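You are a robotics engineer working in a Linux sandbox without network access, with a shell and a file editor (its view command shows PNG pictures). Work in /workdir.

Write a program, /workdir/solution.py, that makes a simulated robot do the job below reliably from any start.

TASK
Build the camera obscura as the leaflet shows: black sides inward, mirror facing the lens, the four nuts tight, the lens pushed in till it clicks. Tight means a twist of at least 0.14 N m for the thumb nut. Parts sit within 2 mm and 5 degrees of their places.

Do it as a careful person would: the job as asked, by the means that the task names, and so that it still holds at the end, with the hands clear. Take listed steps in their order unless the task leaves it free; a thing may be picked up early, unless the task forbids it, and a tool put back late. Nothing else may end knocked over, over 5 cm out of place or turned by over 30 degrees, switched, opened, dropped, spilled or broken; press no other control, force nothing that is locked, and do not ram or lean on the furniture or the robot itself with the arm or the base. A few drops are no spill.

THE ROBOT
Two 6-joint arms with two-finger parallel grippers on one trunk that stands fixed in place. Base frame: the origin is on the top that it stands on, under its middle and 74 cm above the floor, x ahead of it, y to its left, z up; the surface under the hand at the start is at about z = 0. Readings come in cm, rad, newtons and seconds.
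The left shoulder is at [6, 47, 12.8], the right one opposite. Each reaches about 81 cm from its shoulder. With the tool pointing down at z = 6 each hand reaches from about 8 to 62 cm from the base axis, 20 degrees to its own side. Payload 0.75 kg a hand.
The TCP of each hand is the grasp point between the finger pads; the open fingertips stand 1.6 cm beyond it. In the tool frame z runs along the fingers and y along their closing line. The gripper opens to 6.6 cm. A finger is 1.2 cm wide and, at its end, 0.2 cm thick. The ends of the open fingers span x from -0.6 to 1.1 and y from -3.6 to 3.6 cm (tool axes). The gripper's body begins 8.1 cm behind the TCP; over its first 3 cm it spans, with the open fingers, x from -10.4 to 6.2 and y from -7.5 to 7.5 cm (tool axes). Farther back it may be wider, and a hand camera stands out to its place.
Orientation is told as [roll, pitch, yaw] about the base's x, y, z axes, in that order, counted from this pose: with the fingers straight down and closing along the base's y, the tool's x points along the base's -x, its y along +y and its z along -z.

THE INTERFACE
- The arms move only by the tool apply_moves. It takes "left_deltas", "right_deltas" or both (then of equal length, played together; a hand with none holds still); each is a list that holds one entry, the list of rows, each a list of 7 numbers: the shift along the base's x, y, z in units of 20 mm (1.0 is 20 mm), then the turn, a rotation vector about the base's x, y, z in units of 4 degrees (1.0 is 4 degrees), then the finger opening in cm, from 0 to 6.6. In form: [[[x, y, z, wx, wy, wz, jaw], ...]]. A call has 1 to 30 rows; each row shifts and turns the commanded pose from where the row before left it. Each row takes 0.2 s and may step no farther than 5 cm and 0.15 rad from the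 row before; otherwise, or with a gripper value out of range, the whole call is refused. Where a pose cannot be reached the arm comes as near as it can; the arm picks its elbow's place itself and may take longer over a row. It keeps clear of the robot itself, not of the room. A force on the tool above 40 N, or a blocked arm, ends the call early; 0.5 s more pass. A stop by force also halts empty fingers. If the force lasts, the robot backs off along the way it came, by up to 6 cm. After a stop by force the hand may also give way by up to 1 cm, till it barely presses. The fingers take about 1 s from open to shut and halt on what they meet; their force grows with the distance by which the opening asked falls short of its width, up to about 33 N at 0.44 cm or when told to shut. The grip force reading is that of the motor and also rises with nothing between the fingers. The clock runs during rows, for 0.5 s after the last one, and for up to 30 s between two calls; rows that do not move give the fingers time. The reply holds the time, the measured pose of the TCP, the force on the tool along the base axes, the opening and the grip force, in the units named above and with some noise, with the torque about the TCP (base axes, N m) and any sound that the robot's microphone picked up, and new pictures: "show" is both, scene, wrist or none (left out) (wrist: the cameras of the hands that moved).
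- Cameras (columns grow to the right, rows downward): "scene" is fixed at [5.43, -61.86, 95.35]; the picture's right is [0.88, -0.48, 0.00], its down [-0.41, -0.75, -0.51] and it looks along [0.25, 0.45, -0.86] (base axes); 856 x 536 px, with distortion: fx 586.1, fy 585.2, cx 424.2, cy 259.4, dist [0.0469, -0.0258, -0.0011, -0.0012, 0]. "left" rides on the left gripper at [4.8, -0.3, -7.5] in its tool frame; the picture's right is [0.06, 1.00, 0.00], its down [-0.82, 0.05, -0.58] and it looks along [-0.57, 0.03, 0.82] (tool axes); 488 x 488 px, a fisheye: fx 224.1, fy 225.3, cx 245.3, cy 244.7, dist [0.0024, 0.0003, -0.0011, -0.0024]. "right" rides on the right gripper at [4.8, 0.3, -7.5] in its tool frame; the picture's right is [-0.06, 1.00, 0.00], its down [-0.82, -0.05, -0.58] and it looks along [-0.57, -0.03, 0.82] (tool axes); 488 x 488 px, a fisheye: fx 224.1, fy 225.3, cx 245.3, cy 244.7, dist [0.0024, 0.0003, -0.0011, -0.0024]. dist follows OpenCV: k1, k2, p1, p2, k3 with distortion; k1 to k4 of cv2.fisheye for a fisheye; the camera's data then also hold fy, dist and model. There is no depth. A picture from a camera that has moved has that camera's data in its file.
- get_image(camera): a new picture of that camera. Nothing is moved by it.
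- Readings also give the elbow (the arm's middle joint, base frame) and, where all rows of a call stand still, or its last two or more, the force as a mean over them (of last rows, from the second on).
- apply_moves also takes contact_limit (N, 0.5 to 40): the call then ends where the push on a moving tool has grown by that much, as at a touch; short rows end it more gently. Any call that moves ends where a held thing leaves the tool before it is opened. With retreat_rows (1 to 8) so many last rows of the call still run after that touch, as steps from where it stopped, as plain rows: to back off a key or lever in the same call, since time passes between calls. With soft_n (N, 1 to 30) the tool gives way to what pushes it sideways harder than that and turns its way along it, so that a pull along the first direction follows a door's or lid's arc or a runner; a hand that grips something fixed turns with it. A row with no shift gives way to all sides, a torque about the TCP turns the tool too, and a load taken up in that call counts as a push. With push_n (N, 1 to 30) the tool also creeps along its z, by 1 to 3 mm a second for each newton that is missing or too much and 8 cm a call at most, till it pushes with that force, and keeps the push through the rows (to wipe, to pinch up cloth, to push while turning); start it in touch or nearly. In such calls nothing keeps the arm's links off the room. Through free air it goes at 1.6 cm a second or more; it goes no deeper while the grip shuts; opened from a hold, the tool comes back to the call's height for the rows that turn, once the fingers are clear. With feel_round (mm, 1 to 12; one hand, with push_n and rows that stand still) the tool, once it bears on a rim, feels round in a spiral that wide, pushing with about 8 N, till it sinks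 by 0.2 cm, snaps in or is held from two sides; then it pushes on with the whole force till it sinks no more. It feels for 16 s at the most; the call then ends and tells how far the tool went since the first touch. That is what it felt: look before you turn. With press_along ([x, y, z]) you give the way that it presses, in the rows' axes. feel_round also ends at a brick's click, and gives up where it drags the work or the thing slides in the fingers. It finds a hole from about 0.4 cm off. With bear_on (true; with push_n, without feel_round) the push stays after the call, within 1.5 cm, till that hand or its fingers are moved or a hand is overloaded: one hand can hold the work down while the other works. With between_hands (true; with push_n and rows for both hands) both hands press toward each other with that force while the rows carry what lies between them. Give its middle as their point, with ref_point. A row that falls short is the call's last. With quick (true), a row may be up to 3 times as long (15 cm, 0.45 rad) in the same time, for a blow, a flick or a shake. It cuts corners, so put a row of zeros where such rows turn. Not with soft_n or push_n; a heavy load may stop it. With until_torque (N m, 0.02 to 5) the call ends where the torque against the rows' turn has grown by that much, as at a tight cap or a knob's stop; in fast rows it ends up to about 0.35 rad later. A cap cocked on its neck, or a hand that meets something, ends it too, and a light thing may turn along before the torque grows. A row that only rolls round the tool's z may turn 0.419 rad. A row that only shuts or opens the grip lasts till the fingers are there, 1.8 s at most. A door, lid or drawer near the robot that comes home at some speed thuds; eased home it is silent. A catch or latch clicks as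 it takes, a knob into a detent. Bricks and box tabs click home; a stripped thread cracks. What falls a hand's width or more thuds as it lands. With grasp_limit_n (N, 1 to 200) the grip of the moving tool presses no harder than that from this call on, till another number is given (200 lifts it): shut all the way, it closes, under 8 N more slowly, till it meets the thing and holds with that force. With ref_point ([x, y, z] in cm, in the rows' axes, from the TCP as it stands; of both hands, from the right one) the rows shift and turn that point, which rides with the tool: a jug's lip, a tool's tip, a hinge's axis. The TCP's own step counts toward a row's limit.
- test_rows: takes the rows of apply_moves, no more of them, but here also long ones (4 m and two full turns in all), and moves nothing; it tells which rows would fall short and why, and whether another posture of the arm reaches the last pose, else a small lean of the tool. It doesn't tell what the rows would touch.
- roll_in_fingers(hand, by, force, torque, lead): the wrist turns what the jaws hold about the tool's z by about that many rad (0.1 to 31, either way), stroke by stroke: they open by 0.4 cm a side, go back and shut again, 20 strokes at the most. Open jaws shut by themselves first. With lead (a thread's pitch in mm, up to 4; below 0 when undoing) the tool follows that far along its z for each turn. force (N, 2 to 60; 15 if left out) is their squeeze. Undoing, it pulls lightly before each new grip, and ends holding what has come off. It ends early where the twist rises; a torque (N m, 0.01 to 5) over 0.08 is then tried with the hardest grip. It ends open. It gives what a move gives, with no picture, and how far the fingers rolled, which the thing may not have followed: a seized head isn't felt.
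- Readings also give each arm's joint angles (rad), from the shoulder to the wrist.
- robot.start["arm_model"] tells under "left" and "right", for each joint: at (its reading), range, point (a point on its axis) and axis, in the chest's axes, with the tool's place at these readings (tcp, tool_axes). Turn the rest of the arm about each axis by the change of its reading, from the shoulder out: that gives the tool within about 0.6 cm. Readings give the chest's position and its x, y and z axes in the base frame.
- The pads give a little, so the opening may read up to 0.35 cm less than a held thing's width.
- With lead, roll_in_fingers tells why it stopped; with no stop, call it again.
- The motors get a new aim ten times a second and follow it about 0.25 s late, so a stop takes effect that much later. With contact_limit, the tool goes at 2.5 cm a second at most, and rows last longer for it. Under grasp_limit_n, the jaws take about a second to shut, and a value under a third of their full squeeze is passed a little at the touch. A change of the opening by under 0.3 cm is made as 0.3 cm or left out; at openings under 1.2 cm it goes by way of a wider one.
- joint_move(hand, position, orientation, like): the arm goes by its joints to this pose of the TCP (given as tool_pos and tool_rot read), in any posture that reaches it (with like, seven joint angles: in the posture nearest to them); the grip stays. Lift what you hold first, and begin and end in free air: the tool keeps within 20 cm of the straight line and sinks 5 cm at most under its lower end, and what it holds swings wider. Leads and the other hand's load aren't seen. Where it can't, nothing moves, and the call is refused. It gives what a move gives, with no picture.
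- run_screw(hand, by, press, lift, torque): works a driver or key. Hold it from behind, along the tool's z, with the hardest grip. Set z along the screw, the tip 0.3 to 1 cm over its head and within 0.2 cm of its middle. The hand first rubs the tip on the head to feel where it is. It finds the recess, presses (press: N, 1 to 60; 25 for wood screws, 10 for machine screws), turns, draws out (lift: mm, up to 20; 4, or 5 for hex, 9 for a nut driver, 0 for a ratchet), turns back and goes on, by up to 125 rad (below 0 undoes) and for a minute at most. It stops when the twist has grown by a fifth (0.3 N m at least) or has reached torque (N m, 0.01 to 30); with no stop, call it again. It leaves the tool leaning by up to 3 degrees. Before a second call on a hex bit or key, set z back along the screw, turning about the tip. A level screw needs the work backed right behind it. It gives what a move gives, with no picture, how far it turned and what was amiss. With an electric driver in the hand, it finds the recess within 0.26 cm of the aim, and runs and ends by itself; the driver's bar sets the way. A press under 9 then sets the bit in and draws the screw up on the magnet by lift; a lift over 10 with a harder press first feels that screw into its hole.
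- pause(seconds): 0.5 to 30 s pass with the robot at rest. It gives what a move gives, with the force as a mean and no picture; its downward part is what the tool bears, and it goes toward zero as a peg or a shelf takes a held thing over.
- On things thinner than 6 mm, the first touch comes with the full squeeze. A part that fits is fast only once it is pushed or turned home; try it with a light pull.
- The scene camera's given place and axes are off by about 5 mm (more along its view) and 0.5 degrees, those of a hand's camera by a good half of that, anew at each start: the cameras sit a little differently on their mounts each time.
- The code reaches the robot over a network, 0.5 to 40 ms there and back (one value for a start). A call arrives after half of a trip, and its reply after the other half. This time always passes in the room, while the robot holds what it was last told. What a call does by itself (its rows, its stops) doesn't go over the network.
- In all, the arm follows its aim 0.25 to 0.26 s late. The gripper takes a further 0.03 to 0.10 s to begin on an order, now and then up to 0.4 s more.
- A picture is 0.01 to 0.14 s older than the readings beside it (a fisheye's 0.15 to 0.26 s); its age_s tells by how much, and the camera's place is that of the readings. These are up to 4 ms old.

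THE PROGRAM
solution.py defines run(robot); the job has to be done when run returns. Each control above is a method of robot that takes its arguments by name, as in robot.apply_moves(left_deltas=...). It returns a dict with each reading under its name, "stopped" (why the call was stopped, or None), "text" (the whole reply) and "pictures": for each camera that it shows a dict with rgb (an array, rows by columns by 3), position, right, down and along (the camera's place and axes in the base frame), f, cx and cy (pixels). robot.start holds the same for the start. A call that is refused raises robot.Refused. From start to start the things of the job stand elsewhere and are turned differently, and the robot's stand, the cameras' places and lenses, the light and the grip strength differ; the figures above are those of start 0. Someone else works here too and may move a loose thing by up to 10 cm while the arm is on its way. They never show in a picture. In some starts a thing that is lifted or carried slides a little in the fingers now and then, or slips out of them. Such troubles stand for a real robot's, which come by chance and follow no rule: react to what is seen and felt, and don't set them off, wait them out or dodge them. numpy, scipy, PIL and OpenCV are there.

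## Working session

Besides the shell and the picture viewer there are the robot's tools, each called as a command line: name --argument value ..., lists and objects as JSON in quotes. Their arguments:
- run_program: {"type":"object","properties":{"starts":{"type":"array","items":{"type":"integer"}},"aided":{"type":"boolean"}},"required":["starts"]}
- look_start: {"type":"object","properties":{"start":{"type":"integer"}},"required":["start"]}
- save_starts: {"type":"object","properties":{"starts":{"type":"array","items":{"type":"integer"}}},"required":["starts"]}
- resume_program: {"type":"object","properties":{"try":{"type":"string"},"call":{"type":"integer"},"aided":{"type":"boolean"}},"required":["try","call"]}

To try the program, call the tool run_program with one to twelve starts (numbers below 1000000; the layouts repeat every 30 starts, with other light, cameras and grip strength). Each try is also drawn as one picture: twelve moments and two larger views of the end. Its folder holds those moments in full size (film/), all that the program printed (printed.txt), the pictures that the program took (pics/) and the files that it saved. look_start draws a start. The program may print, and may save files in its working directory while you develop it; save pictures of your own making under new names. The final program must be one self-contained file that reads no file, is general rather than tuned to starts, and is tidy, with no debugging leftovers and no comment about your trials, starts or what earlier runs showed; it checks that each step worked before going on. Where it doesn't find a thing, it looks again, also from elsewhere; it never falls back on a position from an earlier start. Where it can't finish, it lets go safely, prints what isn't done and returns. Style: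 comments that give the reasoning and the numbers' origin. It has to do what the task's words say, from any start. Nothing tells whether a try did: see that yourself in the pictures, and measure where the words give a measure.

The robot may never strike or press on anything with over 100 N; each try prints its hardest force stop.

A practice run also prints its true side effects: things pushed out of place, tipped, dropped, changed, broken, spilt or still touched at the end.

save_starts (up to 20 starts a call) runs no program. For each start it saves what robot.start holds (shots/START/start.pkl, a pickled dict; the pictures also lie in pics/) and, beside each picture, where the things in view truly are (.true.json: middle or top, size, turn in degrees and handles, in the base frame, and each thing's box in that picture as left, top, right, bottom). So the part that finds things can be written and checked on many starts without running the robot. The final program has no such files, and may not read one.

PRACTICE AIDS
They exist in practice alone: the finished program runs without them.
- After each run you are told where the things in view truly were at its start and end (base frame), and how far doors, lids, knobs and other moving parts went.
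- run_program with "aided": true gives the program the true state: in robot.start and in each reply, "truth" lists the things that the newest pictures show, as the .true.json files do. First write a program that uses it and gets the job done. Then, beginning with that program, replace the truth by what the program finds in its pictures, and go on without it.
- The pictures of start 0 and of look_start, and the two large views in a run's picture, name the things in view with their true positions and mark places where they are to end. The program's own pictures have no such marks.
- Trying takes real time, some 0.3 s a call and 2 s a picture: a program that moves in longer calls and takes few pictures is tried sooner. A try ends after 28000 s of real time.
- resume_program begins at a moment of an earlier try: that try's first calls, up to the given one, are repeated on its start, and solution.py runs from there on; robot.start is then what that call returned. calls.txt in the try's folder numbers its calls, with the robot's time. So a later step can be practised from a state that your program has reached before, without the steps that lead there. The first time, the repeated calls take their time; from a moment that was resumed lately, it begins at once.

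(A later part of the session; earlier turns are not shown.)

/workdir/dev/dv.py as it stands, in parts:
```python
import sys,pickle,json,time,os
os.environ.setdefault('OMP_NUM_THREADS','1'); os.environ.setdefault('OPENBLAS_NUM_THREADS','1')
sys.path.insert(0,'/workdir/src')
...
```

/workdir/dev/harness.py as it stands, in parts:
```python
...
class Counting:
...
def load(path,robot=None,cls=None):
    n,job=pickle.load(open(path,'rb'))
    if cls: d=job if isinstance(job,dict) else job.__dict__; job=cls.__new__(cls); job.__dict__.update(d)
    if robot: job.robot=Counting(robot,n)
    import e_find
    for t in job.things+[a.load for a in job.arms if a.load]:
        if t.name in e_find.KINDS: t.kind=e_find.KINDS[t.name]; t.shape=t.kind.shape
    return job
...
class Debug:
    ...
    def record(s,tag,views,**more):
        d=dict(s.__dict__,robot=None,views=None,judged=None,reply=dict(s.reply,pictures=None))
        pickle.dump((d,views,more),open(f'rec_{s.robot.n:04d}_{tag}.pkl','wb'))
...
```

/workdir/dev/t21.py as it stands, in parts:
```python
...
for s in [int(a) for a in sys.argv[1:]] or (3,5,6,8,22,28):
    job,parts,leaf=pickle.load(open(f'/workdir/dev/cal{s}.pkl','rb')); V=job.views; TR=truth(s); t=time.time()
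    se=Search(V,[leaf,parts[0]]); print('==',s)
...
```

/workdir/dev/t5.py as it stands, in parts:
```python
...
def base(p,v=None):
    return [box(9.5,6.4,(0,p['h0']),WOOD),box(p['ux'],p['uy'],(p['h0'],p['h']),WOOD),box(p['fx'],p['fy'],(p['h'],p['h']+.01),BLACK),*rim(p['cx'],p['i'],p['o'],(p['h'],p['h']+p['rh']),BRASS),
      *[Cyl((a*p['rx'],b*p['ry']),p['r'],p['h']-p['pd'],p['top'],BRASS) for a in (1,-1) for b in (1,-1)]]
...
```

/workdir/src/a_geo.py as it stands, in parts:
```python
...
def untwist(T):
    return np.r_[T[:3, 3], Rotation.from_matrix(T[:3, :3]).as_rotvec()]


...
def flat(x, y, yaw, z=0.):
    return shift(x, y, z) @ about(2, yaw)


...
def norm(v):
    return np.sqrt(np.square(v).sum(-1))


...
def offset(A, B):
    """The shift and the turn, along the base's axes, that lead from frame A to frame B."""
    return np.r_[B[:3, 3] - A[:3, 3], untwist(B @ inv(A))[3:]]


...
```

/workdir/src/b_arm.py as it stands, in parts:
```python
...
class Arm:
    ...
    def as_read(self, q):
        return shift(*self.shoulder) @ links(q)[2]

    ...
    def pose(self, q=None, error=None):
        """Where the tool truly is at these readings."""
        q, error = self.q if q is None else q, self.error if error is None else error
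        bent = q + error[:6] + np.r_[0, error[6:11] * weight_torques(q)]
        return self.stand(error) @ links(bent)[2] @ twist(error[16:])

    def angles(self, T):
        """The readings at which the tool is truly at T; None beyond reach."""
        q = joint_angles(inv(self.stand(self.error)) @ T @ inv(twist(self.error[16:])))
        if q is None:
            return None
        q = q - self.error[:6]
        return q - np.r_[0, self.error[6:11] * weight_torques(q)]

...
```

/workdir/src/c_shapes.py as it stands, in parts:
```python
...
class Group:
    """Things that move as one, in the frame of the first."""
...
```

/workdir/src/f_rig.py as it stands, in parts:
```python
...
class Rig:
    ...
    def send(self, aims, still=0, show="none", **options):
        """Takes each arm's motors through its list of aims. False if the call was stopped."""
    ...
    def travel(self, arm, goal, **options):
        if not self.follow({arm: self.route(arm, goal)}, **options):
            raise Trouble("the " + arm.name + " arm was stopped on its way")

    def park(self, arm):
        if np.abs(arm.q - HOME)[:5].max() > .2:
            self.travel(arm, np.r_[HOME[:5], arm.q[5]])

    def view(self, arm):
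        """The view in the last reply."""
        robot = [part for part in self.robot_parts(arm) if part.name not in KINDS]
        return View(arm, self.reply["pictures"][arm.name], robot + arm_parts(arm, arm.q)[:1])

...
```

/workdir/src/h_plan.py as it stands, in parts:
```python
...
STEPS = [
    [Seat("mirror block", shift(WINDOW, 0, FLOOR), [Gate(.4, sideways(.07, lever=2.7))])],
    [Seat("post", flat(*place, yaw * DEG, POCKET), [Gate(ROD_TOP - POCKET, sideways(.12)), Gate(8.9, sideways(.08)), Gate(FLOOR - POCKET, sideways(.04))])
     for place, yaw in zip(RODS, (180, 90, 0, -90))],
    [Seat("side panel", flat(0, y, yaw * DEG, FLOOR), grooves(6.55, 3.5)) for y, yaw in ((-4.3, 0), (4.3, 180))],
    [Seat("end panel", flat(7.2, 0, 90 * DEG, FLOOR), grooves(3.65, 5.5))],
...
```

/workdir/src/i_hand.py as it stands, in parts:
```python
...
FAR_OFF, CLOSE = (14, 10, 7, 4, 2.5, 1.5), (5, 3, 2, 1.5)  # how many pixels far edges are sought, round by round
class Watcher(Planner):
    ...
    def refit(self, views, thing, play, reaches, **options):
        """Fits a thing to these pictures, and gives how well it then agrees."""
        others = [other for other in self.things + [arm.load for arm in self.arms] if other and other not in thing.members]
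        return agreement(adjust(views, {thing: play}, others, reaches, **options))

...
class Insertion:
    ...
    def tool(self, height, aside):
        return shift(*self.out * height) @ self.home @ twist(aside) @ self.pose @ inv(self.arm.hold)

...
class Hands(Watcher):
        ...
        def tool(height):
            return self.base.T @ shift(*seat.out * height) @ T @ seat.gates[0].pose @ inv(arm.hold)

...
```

View /workdir/a.png

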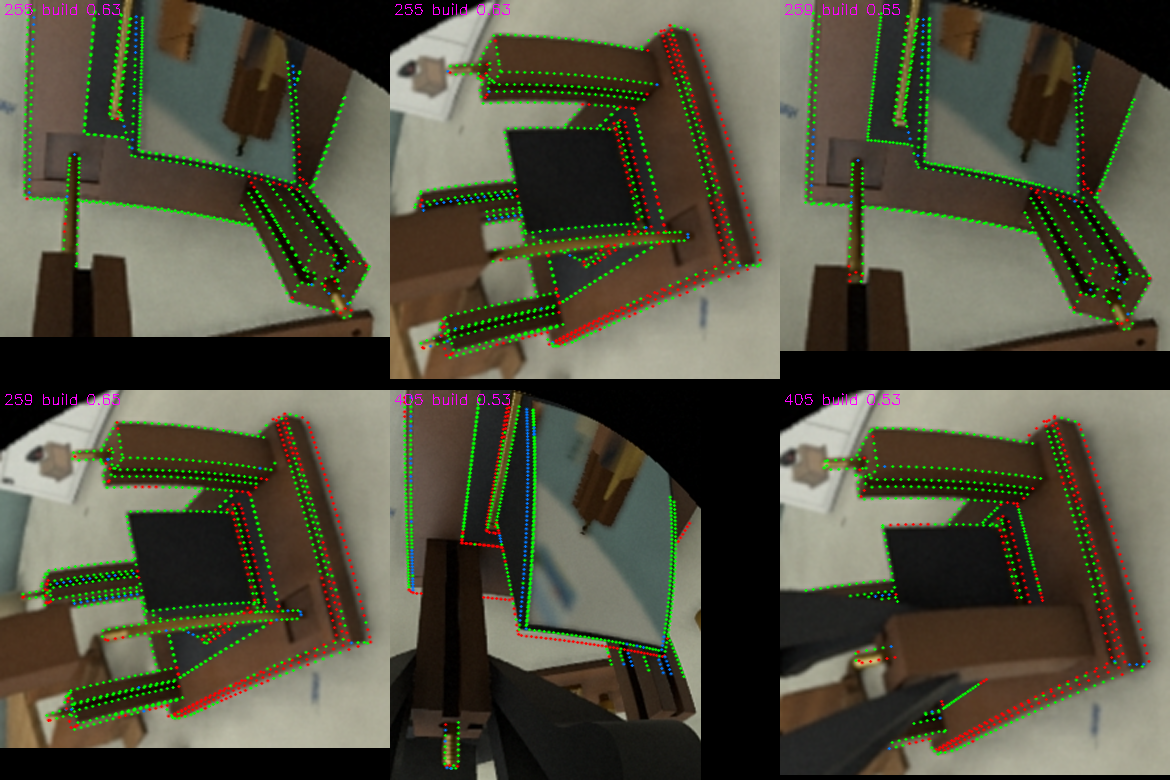

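```bash
cd /workdir; cat >> dev/harness.py <<'E'

def load_rec(path,robot=None,cls=None):
    """job, views from a record"""
    path=glob.glob('/workdir/runs/'+path)[0]
    d,views,more=pickle.load(open(path,'rb'))
    job=cls.__new__(cls); job.__dict__.update(d); job.more=more
    n=int(path.split('rec_')[-1].split('_')[0])
    if robot: job.robot=Counting(robot,n)
    else: job.robot=type('R',(),dict(n=n))()
    return job,views
def seat_of(job,arm):
    from h_plan import STEPS; from a_geo import norm,offset
    T=arm.pose()@arm.hold
    return min(((s,F) for st in STEPS for s in st if s.name==arm.load.name for F in s.frames),key=lambda p:norm(offset(job.base.T@p[1],T)*[1,1,0,3,3,3]))
E
cp solution.py dev/stub_main.py
cat > solution.py <<'E'
import os; os.environ['OPENBLAS_NUM_THREADS']='1'
import sys; sys.path.insert(0,'/workdir/dev')
from harness import *
from i_hand import *
class J(Hands,Debug): pass
@quiet
def run(robot):
    job,_=load_rec('032_start24/rec_0259*',robot,J); arm=job.left
    seat,T=seat_of(job,arm)
    class I(Insertion):
        def step(s,height,aside,free=False):
            r=super().step(height,aside,free)
            e=arm.q-arm.angles(s.tool(r[0],aside)); R=job.base.T[:3,:3]
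            print('        F',np.array(job.reply['left_wrist_force'])@R,'T',np.array(job.reply['left_wrist_torque'])@R,'q err',(e*1e3).round(1),'aim-q',((arm.aim-arm.q)*1e3).round(1))
            if r[0]<8.3:
                B=job.base.T; job.send({arm:[],job.right:[]},2,'wrist'); v=job.view(arm); arm.load.T=arm.pose()@arm.hold
                g=Group(*job.built); fit=job.refit([v],g,np.array([1,1,1,.03,.03,.03]),CLOSE); print('        own cam: base seen at %.2f'%fit,untwist(inv(B@T)@job.base.T@T)*np.repeat([10,1/DEG],3)); g.put(B)
                job.record('step',[v,job.view(job.right)])
            if len(s.dabs)>7: raise Trouble
            return r
    print(arm.q, arm.play*1e3, arm.error/ERROR_SIZE)
    I(job,arm,seat,T).run()
E
```

```text
(no output)
```

resume_program --try "032_start24" --call 259

```text
start 24: the program ran to its end; ended at 540 s after 109 calls; force stops 0; side effects: obscura post2 is still touched; picture: runs/033_start24/film.png
truly, at the start (base frame, cm): camera base middle [17.8, -8.7, 5.5], turned -102.0 degrees; mirror block middle [27.6, -45.2, 3.1], turned -94.0 degrees; grooved post middle [26.8, 5.2, 4.0], turned 148.0 degrees; grooved post middle [36.1, -16.0, 4.0], turned 80.0 degrees; grooved post middle [13.9, 19.2, 4.0], turned -11.0 degrees; grooved post middle [35.9, 9.7, 4.0], turned -45.0 degrees; side panel middle [7.9, 9.7, 4.6], turned -60.0 degrees; side panel middle [18.5, 13.3, 4.6], turned -90.0 degrees; end panel middle [26.6, 17.8, 4.6], turned -88.0 degrees; lens board middle [6.7, 29.8, 4.6], turned -56.0 degrees; top plate middle [21.8, -31.9, 1.4], turned -165.0 degrees; frosted screen middle [-4.3, -29.0, 0.7], turned -68.0 degrees; viewing hood middle [22.8, -59.9, 2.8], turned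 -81.0 degrees; thumb nut middle [37.3, -22.9, 0.6], turned 71.0 degrees; thumb nut middle [-1.7, -21.6, 0.6], turned 85.0 degrees; thumb nut middle [30.9, -19.6, 0.6], turned -100.0 degrees
truly, at the end (base frame, cm): camera base middle [17.7, -8.5, 5.5], turned -102.0 degrees; mirror block middle [17.3, -10.5, 4.9], turned -102.0 degrees; grooved post middle [15.1, -0.6, 5.4], turned -102.0 degrees; grooved post middle [20.4, -16.4, 5.4], turned 78.0 degrees; grooved post middle [12.1, -14.7, 5.4], turned -12.0 degrees; grooved post middle [23.4, -2.4, 5.4], turned 167.0 degrees; side panel middle [7.9, 9.7, 4.6], turned -60.0 degrees; side panel middle [18.5, 13.3, 4.6], turned -90.0 degrees; end panel middle [26.6, 17.8, 4.6], turned -88.0 degrees; lens board middle [6.7, 29.8, 4.6], turned -56.0 degrees; top plate middle [21.8, -31.9, 1.4], turned -165.0 degrees; frosted screen middle [-4.3, -29.0, 0.7], turned -68.0 degrees; viewing hood middle [22.8, -59.9, 2.8], turned -81.0 degrees; thumb nut middle [3.1, -9.7, 0.6], turned 68.0 degrees; thumb nut middle [37.3, -22.9, 0.6], turned 71.0 degrees; thumb nut middle [-1.7, -21.6, 0.6], turned 85.0 degrees
f(robot)
         ~^^^^^^^
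  File "solution.py", line 22, in run
    I(job,arm,seat,T).run()
    ~~~~~~~~~~~~~~~~~~~~~^^
  File "/workdir/src/i_hand.py", line 182, in run
    return number == len(gates) and self.slide(.4, aside) and self.dab(-.4, aside) < .25
                                                              ~~~~~~~~^^^^^^^^^^^^
  File "/workdir/src/i_hand.py", line 153, in dab
    height, push = self.step(aim, aside)
                   ~~~~~~~~~^^^^^^^^^^^^
  File "solution.py", line 19, in step
    if len(s.dabs)>7: raise Trouble
                      ^^^^^^^^^^^^^
f_rig.Trouble
```

```bash
cd /workdir; sed -n 1p runs/033_start24/log.txt; awk 'NR>30' runs/033_start24/log.txt | cut -c1-150 | sed 's/  */ /g' | head -90
```

```text
[-1.39  0.6   0.87 -0.27  1.17  0.44] [ 2.14 10.62  8.22  2.41  3.93  3.58] [-1.27  0.23 -0.12  1.37  0.15 -1.16 -0.11 -0.02 -0.13 -0.3  -0.08 -0.56 -0.01  0.52  0.88 -0.14  0.69  0.31  0.24  0.26 -0.22 -0.1 ]
 own cam: base seen at 0.84 [ 0.05 0.08 -0. 0.46 0.25 0.02]
 gate 8.9 dab h 8.03 want [-0.3 -0.1] landed [-0.7 -0.4]
 275 step 7.23 h 7.99 push -6.9 off mm [-0.8 -0.7 -0. ] deg [ 0.2 -0.7 -0.1] Fz -4.0 gap 2.1
 F [-10.66 -3.75 -3.99] T [ 0.07 -0.13 0.02] q err [ -0.1 -20. 39.1 -5.3 -31.7 9.7] aim-q [ -2.2 32.3 -13.3 3.4 6.2 -5.9]
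 own cam: base seen at 0.84 [-0.29 0.32 -0.31 0.47 0.28 -0.01]
 277 step 7.29 h 7.62 push -4.5 off mm [ 0.3 0.5 -0. ] deg [ 0.1 -0.2 -0.1] Fz -1.6 gap 2.1
 F [-13.87 -5.03 -1.59] T [0.05 0.1 0.03] q err [ 1. -2.3 5.4 -2.2 -6.5 4.1] aim-q [-1. 26.1 -5.4 2.4 -3.3 -4.3]
 own cam: base seen at 0.83 [-0.14 -0.12 -0.12 0.39 0.27 0.05]
 279 step 6.92 h 6.98 push 0.0 off mm [-0.4 -0.3 -0. ] deg [-0.1 0. 0. ] Fz 2.8 gap 2.1
 F [9.46 4.11 2.79] T [-0.01 0.14 -0.02] q err [ 0.2 -1.5 2.6 -1.2 -0.6 0.2] aim-q [-2.3 0.7 7.8 2.4 -4.4 0.5]
 own cam: base seen at 0.83 [-0.03 -0.01 0.03 0.4 0.23 0.09]
 281 step 6.28 h 6.07 push -1.2 off mm [-0.3 -0.4 -0. ] deg [-0.2 -0.2 -0.1] Fz 1.4 gap 2.1
 F [10.36 4.71 1.39] T [ 0.04 0.14 -0.06] q err [ 1.8 -2.9 6.1 -6.9 -3.6 6. ] aim-q [-1.8 -0.6 5.1 2.4 -1.4 1.6]
 own cam: base seen at 0.82 [ 0.22 -0.04 -0.03 0.35 0.04 0.1 ]
 283 step 5.37 h 5.31 push -0.7 off mm [ 0.1 -0.2 -0. ] deg [ 0. -0.3 0.2] Fz 1.9 gap 2.1
 F [12.1 5.17 1.89] T [-0.06 0.05 -0.06] q err [ -0.4 -5.9 12.2 -1.1 -12.1 -1.7] aim-q [-2.2 0.4 6.3 2.6 -1.6 2.8]
 own cam: base seen at 0.81 [ 0.29 0.01 0.21 0.25 -0.01 0.18]
 285 step 4.61 h 4.82 push 1.8 off mm [ 0.6 -0.3 -0. ] deg [ 0.1 -0.6 0.3] Fz 4.4 gap 2.1
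 F [14.22 5.81 4.39] T [-0.02 0.27 -0.03] q err [ -0.9 -8.4 18.1 -1.9 -20.1 -2.3] aim-q [ 0.6 0.6 9.5 -2.6 -4.3 6.9]
 own cam: base seen at 0.81 [ 0.19 -0.14 -0.05 0.23 -0.03 0.21]
 287 step 4.12 h 4.72 push 2.1 off mm [ 0.8 -0.1 -0. ] deg [ 0.2 -0.7 -0.4] Fz 4.7 gap 2.1
 F [2.65 0.55 4.7 ] T [-0.04 0.36 -0.04] q err [ 0.9 -8.7 19.5 -8.7 -21.1 15.4] aim-q [ 1. 25. -9.2 2.5 3.3 0. ]
 own cam: base seen at 0.79 [-0.01 -0.29 -0.01 0.16 -0.03 0.15]
 289 step 4.02 h 4.16 push -0.1 off mm [ 0.3 -0.4 -0. ] deg [ 0. -0.2 0.3] Fz 2.6 gap 2.1
 F [ 0.53 -0.1 2.6 ] T [-0.09 0.07 -0.05] q err [-1.4 -3.8 8. 1.4 -9.2 -5.9] aim-q [-1.7 26.9 -8. 1.7 3.3 -1.5]
 own cam: base seen at 0.79 [ 0.09 -0.03 -0.12 0.24 -0.05 0.16]
 291 step 3.46 h 3.47 push 2.7 off mm [ 0.8 -0.2 -0. ] deg [ 0.1 -0.5 0.3] Fz 5.8 gap 2.1
 F [11.59 3.22 5.79] T [ 0.01 0.24 -0.03] q err [ -1.5 -7.2 15.9 0.2 -19.2 -3.8] aim-q [ 2.2 0.2 7.6 -2.8 -1.3 5.9]
 own cam: base seen at 0.78 [ 0.33 -0.14 -0.41 0.39 -0.05 0.36]
 293 step 2.77 h 2.83 push 1.1 off mm [ 0.3 -0.9 -0. ] deg [ 0.2 -0.7 0.1] Fz 5.0 gap 2.1
 F [15.89 5.65 4.99] T [ 0.02 0.22 -0.05] q err [ -1.8 -12.3 26. -3.4 -26.4 3. ] aim-q [ 2.2 1.3 7.6 -2.1 -2.6 4.7]
 own cam: base seen at 0.76 [-0.54 0.39 0.2 -0.09 -0.11 -0.14]
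 295 step 2.13 h 2.02 push -3.6 off mm [-0.3 -0.9 -0. ] deg [ 0. -0. -0.2] Fz 0.2 gap 2.1
 F [-5.61 -4.95 0.2 ] T [ 0.08 -0.13 0.08] q err [-0.7 -2.2 4.2 -2.6 -1.8 5. ] aim-q [ 2.5 25.7 -10.6 2.4 5.2 -4.2]
 own cam: base seen at 0.75 [-0.6 0.29 -0.14 0.01 -0.07 -0.17]
 297 step 1.32 h 1.34 push -0.7 off mm [ 0.1 -0.6 -0. ] deg [-0. -0.3 0.1] Fz 3.5 gap 2.1
 F [13.16 3.04 3.49] T [-0.02 0.1 -0.07] q err [ -0.3 -4.9 10.5 -3.4 -10.3 1.9] aim-q [-1.8 -0.4 9.1 2.2 -4.2 0.1]
 own cam: base seen at 0.71 [-0.5 0.27 -0.44 0.04 -0.04 -0.21]
 299 step 0.94 h 0.89 push -1.0 off mm [ 0.5 -0.7 -0. ] deg [ 0.2 -0.6 -0. ] Fz 3.3 gap 2.1
 F [15.68 4.18 3.29] T [-0.02 0.15 -0.06] q err [ -1. -8.4 18.6 -5.1 -20.4 6.1] aim-q [ 0.5 -0.5 8.2 2.4 -2.4 2.9]
 own cam: base seen at 0.72 [-0.43 0.34 -0.35 0.07 -0.1 -0.28]
 301 step 0.65 h 0.70 push -0.6 off mm [ 0.3 -0.8 -0. ] deg [ 0.2 -0.7 -0. ] Fz 3.9 gap 2.1
 F [16.11 4.07 3.89] T [-0.08 0.16 -0.06] q err [ -1.5 -11.5 25. -5.1 -26.3 6.8] aim-q [ 0.8 0.2 9.1 2.4 -4. -4.2]
 own cam: base seen at 0.72 [-0.58 0.74 -0.31 0.15 -0.11 -0.31]
 303 step 0.49 h 0.35 push -1.0 off mm [-1. -1.5 -0. ] deg [ 0.4 -0.5 0.1] Fz 3.5 gap 2.1
 F [18.6 4.38 3.48] T [-0.03 0.14 -0.07] q err [ -3.8 -15.2 30.4 1.4 -26.5 -0.5] aim-q [ 5.3 0.4 4.8 -6.7 -3.1 8.8]
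 own cam: base seen at 0.72 [-1.63 1.5 -0.48 0.18 -0.03 -0.73]
 305 step 0.29 h 0.35 push 0.4 off mm [-0.8 -1.6 -0. ] deg [ 0.4 -0.8 0. ] Fz 4.8 gap 2.1
 F [13.89 2.99 4.79] T [-0.11 0.22 -0.03] q err [ -3.1 -18.4 37.8 -3.7 -34.5 6.4] aim-q [ 4.5 2.7 6.7 -3.5 -6.3 4.7]
 own cam: base seen at 0.72 [-1.73 1.61 -0.44 0.18 0.01 -0.84]
 307 step 0.09 h 0.35 push 2.2 off mm [-0.6 -1.6 -0. ] deg [ 0.4 -1. -0. ] Fz 6.7 gap 2.1
 F [13.87 2.57 6.69] T [ 0.01 0.27 -0.07] q err [ -2.4 -20.3 42.6 -7.8 -40.6 10.5] aim-q [ 3.5 2.2 14.5 -1.4 -15. -0.2]
 own cam: base seen at 0.72 [-1.79 1.6 -0.42 0.22 0.09 -0.81]
 309 step -0.11 h 0.34 push 1.8 off mm [ 0.1 -1.4 -0. ] deg [ 0.5 -1.6 0.4] Fz 6.2 gap 2.1
 F [12.37 3.39 6.19] T [-0.1 0.24 -0.07] q err [ -2.7 -27.2 58.9 -10.8 -61.3 8.9] aim-q [ 3.3 7.6 8.8 1.5 -6.9 8.7]
 own cam: base seen at 0.72 [-1.75 1.43 -0.38 0.03 0.04 -0.81]
 311 step -0.31 h 0.36 push 2.8 off mm [ 0.7 -0.9 -0. ] deg [ 0.9 -2.4 0.6] Fz 7.2 gap 2.1
 F [14.86 4.21 7.19] T [-0.12 0.16 -0.03] q err [ -3.9 -36.3 79.9 -11.6 -87.9 11.3] aim-q [ 1.8 8.3 14.1 -2.6 -9.9 12.8]
 own cam: base seen at 0.71 [-1.69 1.82 -0.27 0.17 -0. -0.83]
 313 step -0.51 h 0.36 push 2.5 off mm [ 1.7 -0.6 -0. ] deg [ 1.3 -3.4 0.6] Fz 7.0 gap 2.1
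 F [15.72 4.49 6.99] T [-0.11 0.19 -0.02] q err [ -4.5 -47.6 107.5 -19.3 -123.5 21.9] aim-q [ 3.9 10.9 13.3 -2.5 -4.7 9.2]
 own cam: base seen at 0.71 [-1.69 1.55 -0.18 -0.01 -0.01 -0.78]
 315 step -0.71 h 0.39 push 1.6 off mm [ 3.3 0.2 -0. ] deg [ 1.7 -4.7 1. ] Fz 6.1 gap 2.1
 F [21.01 5.59 6.08] T [-0.17 0.14 -0.15] q err [ -5.5 -59. 137.1 -26.2 -165.4 26.9] aim-q [ 2.9 10.1 19.9 -3.3 -4.4 13.8]
 own cam: base seen at 0.71 [-1.68 1.78 -0.04 0.11 0.1 -0.95]
 gate 0.4 dab h 0.39 want [-0.8 -0.3] landed [-0.7 -8.1]
 317 step 0.89 h 0.51 push -7.2 off mm [-4.6 -3.1 -0. ] deg [-0. 0.7 -0.4] Fz -2.8 gap 2.1
 F [-6.98 -5.23 -2.8 ] T [ 0.06 -0.28 0.06] q err [-3.4 -9.2 11.7 5.4 9.9 -0.5] aim-q [ 3.6 27.5 -16.4 1. 4. -5.3]
 own cam: base seen at 0.66 [-3.79 4.62 -0.11 0.78 1.55 -1.85]
 319 step 0.32 h 0.33 push 2.0 off mm [-2.6 -2.9 -0. ] deg [-0.1 0.3 -0.2] Fz 6.4 gap 2.1
 F [ 3.03 -0.81 6.4 ] T [-0.14 0.41 -0.09] q err [-3.4 -8. 12.2 1.8 1.4 -1.5] aim-q [ 5.4 0.7 12.1 -5.7 -20.9 8.1]
 own cam: base seen at 0.68 [-3.57 4.3 -0.06 0.37 0.96 -1.83]
 321 step 0.12 h 0.33 push 2.5 off mm [-2.3 -2.8 -0. ] deg [ 0. -0. -0.1] Fz 6.9 gap 2.1
 F [5.26 0.78 6.89] T [-0.08 0.37 -0.04] q err [ -3.2 -11.9 21.3 -1.5 -9.6 2.3] aim-q [ 4.8 2.9 14.6 -4.9 -23.5 7.8]
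 own cam: base seen at 0.68 [-3.63 4.36 -0. 0.38 1.01 -1.89]
 323 step -0.08 h 0.33 push 4.7 off mm [-1.7 -2.9 -0. ] deg [-0.1 -0.5 -0.3] Fz 9.1 gap 2.1
 F [ 0.6 -2.85 9.1 ] T [-0.22 0.33 -0.16] q err [ -1.1 -15.1 29.8 -12.2 -19.8 14.5] aim-q [ 2.4 3. 20.2 3.1 -29.6 -0.6]
 own cam: base seen at 0.65 [-3.69 4.24 0.04 0.44 1.36 -1.93]
 gate 0.4 dab h 0.33 want [-0.8 -0.3] landed [-8.1 6.4]
 325 step 0.83 h 0.48 push -4.6 off mm [-2.5 -3.3 -0. ] deg [-0.4 0.7 -0.5] Fz -0.2 gap 2.1
 F [-14.35 -7.59 -0.19] T [ 0.06 -0.26 0.03] q err [-1.7 -0.6 -3.1 -3. 18.2 4.9] aim-q [ 2.9 24.2 -10.3 4.4 0.4 -7.3]
 own cam: base seen at 0.72 [-1.99 2.12 -0.54 0.06 -0.05 -0.78]
 327 step 0.28 h 0.34 push 2.7 off mm [-0.3 -1.4 -0. ] deg [-0.2 0.3 -0.1] Fz 7.1 gap 2.1
 F [ 3.01 -0.71 7.1 ] T [-0.05 0.12 -0.04] q err [-1.9 2.9 -7.3 2.3 10.4 -4.5] aim-q [ 4.3 -1.2 14.6 -2.3 -13. 0.3]
 own cam: base seen at 0.72 [-0.65 0.86 -0.24 -0. -0.08 -0.06]
 329 step 0.08 h 0.34 push 2.4 off mm [-0.1 -1.4 -0. ] deg [-0.2 0.2 0. ] Fz 6.8 gap 2.1
 F [ 5.5 -0.4 6.79] T [ 0.03 0.35 -0.07] q err [-2.1 1.5 -4.1 1.8 6.3 -5.4] aim-q [ 4.3 1. 17.2 -5.4 -16.6 11.6]
 own cam: base seen at 0.74 [-0.69 0.92 -0.36 0.12 -0.08 -0.11]
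 331 step -0.12 h 0.33 push 3.3 off mm [ 0.1 -1.4 -0. ] deg [-0.2 0. 0.1] Fz 7.7 gap 2.1
 F [3.03 0.21 7.7 ] T [-0.02 0.4 -0.04] q err [-1.7 -0.2 0. -0.5 1.3 -3.8] aim-q [ 3.8 1.6 22.6 -4.9 -22.7 12.7]
```

```bash
cd /workdir; cat > solution.py <<'E'
import os; os.environ['OPENBLAS_NUM_THREADS']='1'
import sys; sys.path.insert(0,'/workdir/dev')
from harness import *
from i_hand import *
class J(Hands,Debug): pass
def torques(job,arm):
    here=arm.as_read(arm.q); Jm=np.array([offset(here,arm.as_read(arm.q+s)) for s in 1e-5*np.eye(6)])/1e-5
    return Jm@np.r_[np.array(job.reply[arm.name+'_wrist_force'])/100,job.reply[arm.name+'_wrist_torque']]
@quiet
def run(robot):
    job,_=load_rec('032_start24/rec_0068*',robot,J); arm=job.left; job.park(job.right); job.park(arm); L=[]
    arm.jaw=0
    for r,z in ((32,14),(52,14)):
        job.travel(arm,arm.angles(flat(6+r*.98,47-r*.2,0,z)@DOWN))
        for j,st in ((1,.007),(2,.004),(0,.002),(4,.002)):
            print('r',r,'joint',j); q0=arm.q; a0=arm.aim
            for d in [1]*7+[-1]*10+[1]*3:
                job.send({arm:[arm.aim+d*st*np.eye(6)[j]]})
                print('aim %5.1f'%((arm.aim-a0)[j]*1e3),'q',((arm.q-q0)*1e3).round(1),'tau',torques(job,arm).round(2),'F',job.reply['left_wrist_force'])
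E
```

```text
(no output)
```

resume_program --try "032_start24" --call 68

```text
start 24: the program ran to its end; ended at 340 s after 164 calls; force stops 0; side effects: none; picture: runs/034_start24/film.png
truly, at the start (base frame, cm): camera base middle [17.8, -8.7, 5.5], turned -102.0 degrees; mirror block middle [27.6, -45.2, 3.1], turned -94.0 degrees; grooved post middle [26.8, 5.2, 4.0], turned 148.0 degrees; grooved post middle [36.1, -16.0, 4.0], turned 80.0 degrees; grooved post middle [13.9, 19.2, 4.0], turned -11.0 degrees; grooved post middle [35.9, 9.7, 4.0], turned -45.0 degrees; side panel middle [7.9, 9.7, 4.6], turned -60.0 degrees; side panel middle [18.5, 13.3, 4.6], turned -90.0 degrees; end panel middle [26.6, 17.8, 4.6], turned -88.0 degrees; lens board middle [6.7, 29.8, 4.6], turned -56.0 degrees; top plate middle [21.8, -31.9, 1.4], turned -165.0 degrees; frosted screen middle [-4.3, -29.0, 0.7], turned -68.0 degrees; viewing hood middle [22.8, -59.9, 2.8], turned -81.0 degrees; thumb nut middle [37.3, -22.9, 0.6], turned 71.0 degrees; thumb nut middle [-1.7, -21.6, 0.6], turned 85.0 degrees; thumb nut middle [30.9, -19.6, 0.6], turned -100.0 degrees
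truly, at the end (base frame, cm): camera base middle [17.8, -8.7, 5.5], turned -102.0 degrees; mirror block middle [17.4, -10.7, 4.9], turned -102.0 degrees; grooved post middle [26.8, 5.2, 4.0], turned 148.0 degrees; grooved post middle [36.1, -16.0, 4.0], turned 80.0 degrees; grooved post middle [13.9, 19.2, 4.0], turned -11.0 degrees; grooved post middle [35.9, 9.7, 4.0], turned -45.0 degrees; side panel middle [7.9, 9.7, 4.6], turned -60.0 degrees; side panel middle [18.5, 13.3, 4.6], turned -90.0 degrees; end panel middle [26.6, 17.8, 4.6], turned -88.0 degrees; lens board middle [6.7, 29.8, 4.6], turned -56.0 degrees; top plate middle [21.8, -31.9, 1.4], turned -165.0 degrees; frosted screen middle [-4.3, -29.0, 0.7], turned -68.0 degrees; viewing hood middle [22.8, -59.9, 2.8], turned -81.0 degrees; thumb nut middle [3.1, -9.7, 0.6], turned 68.0 degrees; thumb nut middle [37.3, -22.9, 0.6], turned 71.0 degrees; thumb nut middle [-1.7, -21.6, 0.6], turned 85.0 degrees
```

```bash
cd /workdir; d=$(ls -d runs/034*); sed 's/  */ /g; s/\[ /[/g' $d/log.txt | awk '/joint/{k++} k==1||k==2||k==5||k==6||k==7||k==8' | cut -c1-125
```

```text
r 32 joint 1
aim 7.0 q [-2.1 8. 4.7 -2.4 -13.3 -3.5] tau [0.08 -1.01 -1.06 0.05 0.06 0.02] F [0.7, 0.2, 3.7]
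aim 14.0 q [-3.6 14.3 6.6 -1. -18.3 -5.2] tau [-0.14 -0.71 -0.77 -0.05 0.06 0.04] F [0.5, -0.4, 2.7]
aim 21.0 q [-3.6 29.2 6.3 -1.1 -14.6 -5.3] tau [-0.06 -0.26 0.89 -0. 0.59 -0.01] F [-3.7, 0.6, 0.3]
aim 28.0 q [-2.7 37.4 5.8 -2.6 -13.4 -3.9] tau [-0.36 0.3 1.64 -0.11 0.85 0.02] F [-4.7, 0.0, -1.1]
aim 35.0 q [-4.8 43.4 5.2 -1.5 -13.6 -5.3] tau [0.2 -0.14 0.75 0.17 0.55 0.01] F [-2.7, 1.3, 0.4]
aim 42.0 q [-7.8 48.7 6.2 -0.4 -14.7 -6.5] tau [-0.14 -0.42 0.14 -0. 0.39 0.08] F [-1.6, 0.2, 1.5]
aim 49.0 q [-7.3 53.9 6.3 -1.3 -15. -5.6] tau [-0.14 -0.29 0.3 -0.11 0.44 -0.03] F [-1.8, -0.1, 1.2]
aim 42.0 q [-7.1 55. 5.8 -1.8 -13.8 -7.3] tau [-0.15 -0.14 0.31 -0.08 0.39 0. ] F [-1.4, -0.1, 0.8]
aim 35.0 q [-4.3 55.2 5.7 -3.6 -13.9 -3. ] tau [-0.22 0.3 -0.08 -0.12 -0.09 -0.03] F [1.0, -1.0, -0.5]
aim 28.0 q [-3.5 55.4 6.5 -3.6 -14.9 -2.1] tau [0.24 0.02 -0.9 0.1 -0.62 0.02] F [3.1, 0.1, -0.2]
aim 21.0 q [-2.8 55.5 6.2 -6. -13. -1.8] tau [-0.38 0.39 -0.51 -0.18 -0.5 0.02] F [2.5, -1.7, -1.1]
aim 14.0 q [-3.3 54.5 6.8 -3.5 -14.2 -1. ] tau [-0.07 0.8 -0.39 -0.09 -0.83 -0.02] F [3.3, -1.1, -2.9]
aim 7.0 q [-3. 47.5 4.9 -4.3 -12.5 -0.6] tau [-0.15 0.55 -0.68 -0.07 -0.77 0.04] F [3.6, -1.2, -1.8]
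aim 0.0 q [-3.1 40.6 6.4 -4.1 -14.2 -0.8] tau [0.13 0.52 -0.89 0.05 -0.78 -0.01] F [4.4, -0.6, -1.3]
aim -7.0 q [-4.3 37.2 4.3 -3.6 -11.7 -2.3] tau [0.06 0.49 -0.48 0.1 -0.47 0.03] F [3.0, -0.4, -1.1]
aim -14.0 q [-3.7 28.4 5.4 -1.7 -14.9 -2.2] tau [0.26 0.63 -0.88 0.08 -0.79 -0.01] F [4.8, -0.3, -1.4]
aim -21.0 q [-3.6 20.8 6.3 -2.5 -15.4 -1.9] tau [0.09 0.66 -1.02 0.01 -0.94 -0.03] F [5.2, -1.0, -1.6]
aim -14.0 q [-4.4 21.4 5.2 -4.2 -18.4 -3.9] tau [0.06 0.54 -0.33 0.09 -0.52 0.01] F [2.6, -0.4, -1.6]
aim -7.0 q [-6.1 20.5 7. -3.5 -23.1 -3.6] tau [0.2 -0.14 -1.69 -0.01 -0.91 -0.04] F [5.2, -0.7, 0.9]
aim 0.0 q [-6.2 20.3 7.6 -3.6 -23.5 -3.6] tau [-0.14 -0.37 -1.12 -0.11 -0.51 0.01] F [2.5, -1.0, 1.2]
r 32 joint 2
aim 4.0 q [0.2 0.4 2. -0.4 -0.5 0.4] tau [-0.27 -0.34 -1.33 -0.22 -0.66 0.03] F [3.2, -1.5, 1.1]
aim 8.0 q [2.5 0.2 4.2 -2.9 0.3 2.5] tau [-0.02 -0.49 -1.02 0.02 -0.49 0.04] F [1.9, -0.4, 1.2]
aim 12.0 q [2.4 0.9 7.6 1.5 0.9 -0.1] tau [0.38 -0.53 -1.59 0.15 -0.88 -0. ] F [3.8, 0.3, 1.2]
aim 16.0 q [1.9 0.3 13. -0.4 0.8 0.1] tau [-0.06 -0.42 -1.11 -0.1 -0.54 -0.05] F [2.3, -0.9, 1.1]
aim 20.0 q [2. 1. 17.4 -1.4 0.7 0.5] tau [-0.34 -0.31 -1.34 -0.22 -0.68 0.02] F [3.3, -1.8, 1.0]
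aim 24.0 q [-0.2 0.3 20.6 1.4 0.6 -1.5] tau [0.09 -0.64 -1.49 -0.01 -0.72 0.02] F [3.0, -0.4, 1.6]
aim 28.0 q [0.1 -0.5 24.2 -1.3 0.3 -2.3] tau [-0.07 -0.48 -1.65 -0.05 -0.88 0.02] F [3.9, -1.1, 1.2]
aim 24.0 q [0.8 -0.2 24.2 -1.7 1.9 -1.7] tau [-0.12 -0.06 -0.1 -0.11 -0.14 -0.02] F [0.0, -0.5, -0.2]
aim 20.0 q [0.4 -0.6 24.1 -0.9 4.6 -2.4] tau [0.14 0.38 1.2 0.09 0.43 0. ] F [-2.8, 1.1, -1.6]
aim 16.0 q [0.1 -0.3 23.4 0.2 5.3 -1.1] tau [0.14 0.62 1.32 0.1 0.57 -0.01] F [-2.4, 1.0, -1.7]
aim 12.0 q [1.7 0.7 19.4 -1.6 7.1 0.9] tau [-0.14 0.56 1.56 -0.02 0.56 0.01] F [-3.6, 0.4, -2.2]
aim 8.0 q [1.1 1.1 11.2 -0.5 8.8 -1.2] tau [-0.06 0.94 1.94 -0.01 0.71 -0.02] F [-3.7, 0.6, -3.0]
aim 4.0 q [0.4 0.9 8.4 1.1 9. -1.4] tau [0.26 0.32 1.68 0.19 0.89 -0.02] F [-4.4, 1.8, -1.1]
aim 0.0 q [0.8 0. 5.8 0.8 8.4 -0.9] tau [0.1 0.84 1.96 0.12 0.81 0.02] F [-3.9, 1.3, -2.6]
aim -4.0 q [0.2 -0.5 5.4 -0.5 4.1 -1.9] tau [-0.1 0.32 0.77 -0.03 0.47 -0.03] F [-1.6, 0.0, -0.5]
aim -8.0 q [-0.4 -0.8 4.5 0.9 3.4 -1.9] tau [-0.74 0.58 1.6 -0.36 0.7 0. ] F [-4.0, -1.4, -1.9]
aim -12.0 q [3. 0.9 -2.1 -1.3 3. 1.3] tau [-0.18 0.68 1.16 -0.04 0.47 0. ] F [-1.9, -0.1, -1.8]
aim -8.0 q [3.3 0.2 -2.4 0.1 2.3 2.1] tau [0.03 -0.03 -0.08 -0.01 0.14 0.01] F [0.3, 0.1, 0.7]
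aim -4.0 q [2.9 -0. -2.1 0.1 2.2 1.8] tau [0.18 0.6 1.79 0.12 0.71 -0.03] F [-4.1, 1.4, -2.3]
aim 0.0 q [2.3 -0.2 -1.9 0.1 2.2 1.1] tau [0.1 0.06 -0.45 -0.01 -0.25 -0.01] F [1.7, -0.1, 0.1]
r 52 joint 1
aim 7.0 q [1. 9.2 -8.6 -0.3 1.6 2.9] tau [-0.31 0.59 1.97 0.01 1.67 -0.02] F [-7.7, 1.0, -0.8]
aim 14.0 q [1.7 19.2 -13. -3.4 3.6 1.5] tau [-0.35 1.42 3.22 0.02 2.3 -0.02] F [-12.1, 1.8, -2.7]
aim 21.0 q [1.9 20.6 -15.3 -2.9 1.5 1.8] tau [-0.07 -1.35 -1.15 -0.13 -0.29 -0.01] F [2.2, -0.6, 2.8]
aim 28.0 q [2.2 32.4 -13.7 -3. 3.3 2. ] tau [-0.34 0.82 2.73 -0.02 2.16 -0. ] F [-11.3, 1.7, -1.4]
aim 35.0 q [2. 35.3 -14.5 -3. 1.2 2. ] tau [-0.06 -0.5 0.54 -0.07 0.91 0.02] F [-3.6, 0.7, 1.4]
aim 42.0 q [2.3 47.5 -15.3 -3.2 6. 3. ] tau [-0.36 1.04 3. -0.04 2.35 0. ] F [-11.9, 1.8, -1.5]
aim 49.0 q [1.9 50.5 -17. -3.1 3.7 2.8] tau [0.06 -1.23 -1.06 -0.11 -0.28 -0.04] F [2.2, -0.4, 2.5]
aim 42.0 q [2.9 49.1 -12.8 -4.2 1.7 3. ] tau [0.59 0.23 0.63 0.14 0.4 -0.02] F [-2.6, 1.6, -0.6]
aim 35.0 q [2.2 50.1 -12. -2.5 2.1 2.3] tau [-0.09 -0.89 -1.43 -0.18 -0.83 -0.02] F [4.8, -1.2, 1.7]
aim 28.0 q [2.4 50.3 -12.6 -1.9 4.5 0.3] tau [0.23 0.29 0.21 0.16 0.05 -0.04] F [-0.1, 0.4, -0.5]
aim 21.0 q [3.3 48.8 -12.9 -4.2 2.1 2.4] tau [0.36 -0.19 -1.91 0.1 -1.68 -0.01] F [9.1, -1.2, 0.2]
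aim 14.0 q [3.1 48.8 -20.6 -3.4 12. 3.4] tau [-0.01 2.15 2.19 0.16 0.88 0.03] F [-5.2, 1.1, -4.1]
aim 7.0 q [3.1 48.5 -23.5 -0.2 13.7 3.3] tau [-0.18 1.86 1.72 -0.03 0.58 0. ] F [-3.7, 0.4, -3.6]
aim 0.0 q [3.1 47.9 -23.5 -0.1 13.3 3.3] tau [0.36 0.39 -1.94 0.11 -2.05 0.02] F [10.9, -1.5, -0.9]
aim -7.0 q [3.3 39.4 -23.7 -4.8 12. 1.5] tau [0.33 -0.65 -3.43 0.03 -2.95 -0.03] F [15.3, -2.6, 1.0]
aim -14.0 q [4.7 31. -22.7 -0.5 10.1 3. ] tau [0.2 -1.02 -3.55 -0.08 -2.86 0.02] F [14.8, -2.6, 1.8]
aim -21.0 q [4.4 25.4 -18.2 -0.9 7. 2.9] tau [-0.29 0.99 -0.67 -0.08 -1.31 0.01] F [5.5, -1.7, -2.3]
aim -14.0 q [4.7 24.5 -13.5 -1.6 1.2 3.7] tau [0.44 -0.02 -2.16 0.14 -2.14 0. ] F [10.4, -1.3, -0.3]
aim -7.0 q [3.9 25.3 -14.9 -0.2 6. 2.5] tau [0.09 1.31 1.3 0.13 0.53 0.03] F [-2.8, 0.8, -2.5]
aim 0.0 q [4.4 25.8 -23.5 -2.1 13.8 3.4] tau [-0.4 1.39 2.43 -0.02 1.55 -0.02] F [-8.4, 0.9, -2.7]
r 52 joint 2
aim 4.0 q [0. -0. -0.6 0. 0.6 -0.1] tau [-0.53 0.14 0.18 -0.15 0.11 -0. ] F [-0.6, -0.9, -0.2]
aim 8.0 q [-1. -0.3 6.3 -0. -6.1 -1.5] tau [0.44 -0.75 -2.25 0.16 -1.71 -0.02] F [9.3, -1.1, 1.5]
aim 12.0 q [-1.5 -1.2 12.8 0.6 -8.5 0.2] tau [0.14 -1.1 -2.19 -0.07 -1.46 0.03] F [7.9, -1.3, 2.1]
aim 16.0 q [-2.1 -0. 19.8 0.8 -11.7 -1.2] tau [-0.29 -0.9 -2.31 -0.24 -1.67 0.05] F [8.9, -2.3, 1.7]
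aim 20.0 q [-2. -0.6 21.1 1.5 -10.3 -1.1] tau [0.06 -0.9 -2.03 -0.14 -1.53 -0.01] F [7.1, -1.4, 1.3]
aim 24.0 q [-0.9 -2.3 27.1 -0.4 -7.7 -0.2] tau [-0.19 0.28 -0.46 -0.04 -0.69 -0.05] F [2.5, -1.0, -0.9]
aim 28.0 q [-1.1 -0.8 36.8 0.3 -9.7 -1.2] tau [0.63 -1.37 -2.73 0.15 -1.8 -0.05] F [9.8, -0.9, 2.5]
aim 24.0 q [-1.1 0.3 32.1 0.1 -4.3 -1.6] tau [-0.11 2.09 2.54 0.08 1.22 0. ] F [-6.9, 1.2, -4.0]
aim 20.0 q [-1.1 -0.2 32. 0.3 -5.6 -1.5] tau [-0.4 0.78 0.29 -0.07 -0.05 0.01] F [0.9, -0.9, -1.2]
aim 16.0 q [-0.1 -1.3 30.9 -1.1 -7.5 -0.4] tau [-0.04 1.27 1.98 0.1 1.19 0. ] F [-6.2, 1.2, -2.3]
aim 12.0 q [-0.8 -0.9 25.9 -0.7 -6.1 -1.2] tau [-0.06 1.59 2.07 0.1 1.08 -0. ] F [-5.9, 1.1, -3.0]
aim 8.0 q [-0.9 -2.3 27.5 -0.4 -8.2 -1.1] tau [0.1 1.33 1.3 0.11 0.54 -0.02] F [-2.6, 0.7, -2.4]
aim 4.0 q [-0.4 -1.4 14. -1.3 -3.9 -2.1] tau [0.17 0.64 0.82 0.15 0.46 0.02] F [-2.1, 0.8, -1.1]
aim 0.0 q [-0.1 -3.8 11.8 -2.2 -7.5 -1.5] tau [0.19 1.8 2.6 0.21 1.46 0.01] F [-7.9, 2.0, -3.5]
aim -4.0 q [-0.7 -1.6 7.1 1.7 -3.4 -1.4] tau [-0.41 0.93 1.07 -0.17 0.57 0.02] F [-2.7, -0.2, -1.6]
aim -8.0 q [-0.2 -3.4 9.3 0.2 -8. -1.6] tau [-0.02 1.31 1.81 0.09 1.13 -0. ] F [-4.9, 1.0, -2.1]
aim -12.0 q [-0.8 -1.8 0.4 0.9 -5.7 -1.4] tau [0.24 1.37 1.96 0.18 1.19 -0.01] F [-5.6, 1.6, -2.4]
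aim -8.0 q [-0.1 -3.1 2. -0.8 -8.2 -0.4] tau [0.18 -0.03 -0.09 0.07 0. -0.06] F [0.7, 0.1, 0.3]
aim -4.0 q [-0.3 -1.9 0.3 -0.5 -9.7 -0.6] tau [0.11 -0.52 -1.35 0.01 -0.98 -0.01] F [5.4, -0.9, 1.1]
aim 0.0 q [0.2 -3.1 2.5 -0.5 -10.6 -0.1] tau [-0.16 -0.08 -0.21 -0.08 -0.24 0.02] F [0.5, -0.4, -0.1]
r 52 joint 0
aim 2.0 q [0.1 1.4 -2.5 -0.3 3.1 -0.2] tau [0.05 0.31 -0.16 -0.04 -0.39 0.01] F [1.4, -0.2, -0.8]
aim 4.0 q [0.2 0.9 -1.5 -0.3 2.7 0. ] tau [0.27 0.64 0.77 0.07 0.3 -0.04] F [-2.3, 0.9, -1.5]
aim 6.0 q [2.4 0.3 -1.8 -0.5 5.7 2. ] tau [-0.37 1. 1.92 -0.19 1.26 -0.05] F [-7.0, 0.6, -2.0]
aim 8.0 q [4.9 0.7 -2.5 -0.5 6.1 4.5] tau [0.51 0.33 0.45 0.18 0.26 0. ] F [-1.1, 1.2, -0.6]
aim 10.0 q [5.9 0.9 -2.3 1.5 5.8 1.5] tau [-0.04 -0.48 -1.06 -0.09 -0.82 0.02] F [3.7, -0.8, 0.7]
aim 12.0 q [8.5 -1.6 1.4 1.6 3.5 0.2] tau [0.04 0.18 0.57 0.03 0.37 0.02] F [-2.6, 0.6, -0.6]
aim 14.0 q [8.7 -1.6 1.5 1.6 3.4 0.4] tau [0.14 0.43 0.65 0.07 0.3 0. ] F [-2.3, 0.7, -1.1]
aim 12.0 q [8.7 -1.6 1.2 1.6 3.7 0.4] tau [0.16 -0.01 0.17 0.03 0.1 0. ] F [-1.1, 0.5, -0.2]
aim 10.0 q [8.9 -1.7 1. 1.6 4. 0.6] tau [0.04 0.74 0.88 0. 0.37 -0.03] F [-2.5, 0.5, -1.6]
aim 8.0 q [9.2 0.6 -3.1 -0.8 8.4 0.5] tau [0.58 -0.19 -0.36 0.27 -0.16 -0. ] F [1.7, 0.8, 0.6]
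aim 6.0 q [9.1 -0.8 -0.8 -0.5 5.7 0.7] tau [0.33 -0.35 -0.38 0.14 -0.1 -0. ] F [1.3, 0.4, 0.9]
aim 4.0 q [8. -0. 5.1 -0.5 -1.1 0.1] tau [0.48 -1.05 -2.19 0.16 -1.48 -0.01] F [8.2, -0.7, 2.1]
aim 2.0 q [6.8 -0.3 6.3 -0.5 -1.9 1. ] tau [0.82 -1.29 -2.63 0.24 -1.79 0.03] F [9.8, -0.3, 2.5]
aim 0.0 q [6. -0.1 6. -2.5 -1.9 4.2] tau [0.15 -0.43 -1.26 0.04 -0.97 0.02] F [5.1, -0.7, 0.8]
aim -2.0 q [2.3 -1.1 10.6 -0.9 -2.4 3.5] tau [0.28 -0.94 -2.4 0.03 -1.73 -0.02] F [9.5, -1.4, 1.9]
aim -4.0 q [0.3 -1. 10.6 -0.9 -2.4 3.6] tau [-0.03 0.56 -0.04 0.01 -0.32 0.02] F [1.8, -0.4, -1.0]
aim -6.0 q [-3.1 -0.5 9.6 -1. -2.2 0.2] tau [-0.51 0.89 1.39 -0.11 0.8 0.01] F [-4.7, 0.0, -1.8]
aim -4.0 q [-2.5 -1.7 8.9 -2.7 -2.5 0.7] tau [-0.42 1.6 2.21 -0. 1.18 0. ] F [-6.8, 0.6, -3.2]
aim -2.0 q [-2.1 -1.5 7.8 -2.7 -1.6 1. ] tau [0.26 0.06 -0.47 0.07 -0.41 -0.02] F [2.8, -0.1, 0.1]
aim 0.0 q [0.9 -1.5 8.2 -2.6 -1.9 2.1] tau [-0.18 -0.52 -0.61 -0.05 -0.23 -0. ] F [1.8, -0.7, 1.2]
r 52 joint 4
aim 2.0 q [0.5 0.1 -4.2 1.2 10.5 1.7] tau [-0.14 1.43 2.33 0.02 1.4 0.05] F [-7.8, 1.4, -2.9]
aim 4.0 q [0.5 0.6 -5.7 1.2 11.5 1.6] tau [-0.5 -0.47 -1.33 -0.3 -0.95 0.03] F [5.4, -2.0, 1.1]
aim 6.0 q [0.5 0.1 -4.5 1.2 10.8 1.6] tau [-0.02 -0.62 -1.45 -0.09 -0.98 -0. ] F [5.7, -1.2, 1.4]
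aim 8.0 q [0.5 0.1 -4.2 1.2 10.5 1.7] tau [0.32 -0.2 -1.23 0.05 -1. -0.01] F [5.9, -0.6, 0.6]
aim 10.0 q [-0.1 0.3 -4.6 2.8 13.8 0.8] tau [-0.09 0.93 1.86 -0. 1.23 0. ] F [-6.8, 1.2, -1.9]
aim 12.0 q [-0.1 -0.2 -3.7 2.8 13.5 0.8] tau [0.34 -1.48 -2.53 -0.01 -1.61 -0.01] F [8.5, -1.1, 2.8]
aim 14.0 q [-0.2 -0.6 -2.6 2.8 12.8 0.8] tau [0.42 -0.72 -1.59 0.06 -1.18 -0.01] F [5.8, -0.4, 1.2]
aim 12.0 q [-0.2 -0.6 -2.6 2.8 12.8 0.8] tau [0.22 -0. -0.82 0.04 -0.81 0. ] F [4.0, -0.4, -0.1]
aim 10.0 q [-0.4 -0.5 -2.7 2.8 12.8 0.6] tau [-0. 1.28 1.68 0.05 0.88 0.02] F [-4.8, 1.0, -2.5]
aim 8.0 q [-0.7 0.5 -5.6 3.3 18.7 -0.2] tau [0.05 2.24 2.86 0.15 1.47 0.03] F [-8.1, 1.8, -4.4]
aim 6.0 q [-0.7 0.2 -13.8 2.9 22.1 -0.4] tau [-0.12 1.79 2.52 0.06 1.39 -0.03] F [-7.8, 1.3, -3.6]
aim 4.0 q [-0.6 0.7 -15. 1.2 20.5 -0.2] tau [-0.25 0.09 0.15 -0.06 0.18 -0. ] F [-0.3, -0.4, 0.1]
aim 2.0 q [-0.6 1.2 -15.9 1.2 20.9 -0.2] tau [0.03 -0.48 -0.52 0.01 -0.15 0.03] F [1.6, -0.2, 1.2]
aim 0.0 q [-0.6 1.2 -15.5 1.2 20.6 -0.2] tau [-0.43 -0.16 -0.01 -0.14 0.17 -0.02] F [-0.2, -0.8, 0.6]
aim -2.0 q [-0.9 -0.6 -10.6 4.7 6.8 0.5] tau [0.31 -0.54 -1.19 0.04 -0.76 0.04] F [4.8, -0.3, 1.3]
aim -4.0 q [-1.1 -0.5 -10.8 4.7 6.9 0.3] tau [0.55 -0.54 -0.93 0.13 -0.52 0.03] F [3.6, 0.4, 1.3]
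aim -6.0 q [-0.8 1. -12.9 2.8 6.3 0.7] tau [-0.07 -0.97 -1.2 -0.11 -0.55 -0.03] F [3.5, -0.9, 2.1]
aim -4.0 q [-0.8 0.7 -6.2 2.8 -0.2 1.2] tau [0.31 -0.71 -1.9 0.1 -1.39 -0.01] F [7.7, -1.0, 1.5]
aim -2.0 q [-0.8 0.3 -4.7 2.8 -1.2 1.2] tau [0.29 -0.94 -1.84 0.1 -1.27 -0.01] F [6.5, -0.8, 1.7]
aim 0.0 q [-1.3 -0.6 -3.3 4.6 -0.5 0.7] tau [-0.02 0.36 0.24 -0.01 -0.03 0.04] F [-0.4, 0.1, -0.9]
```

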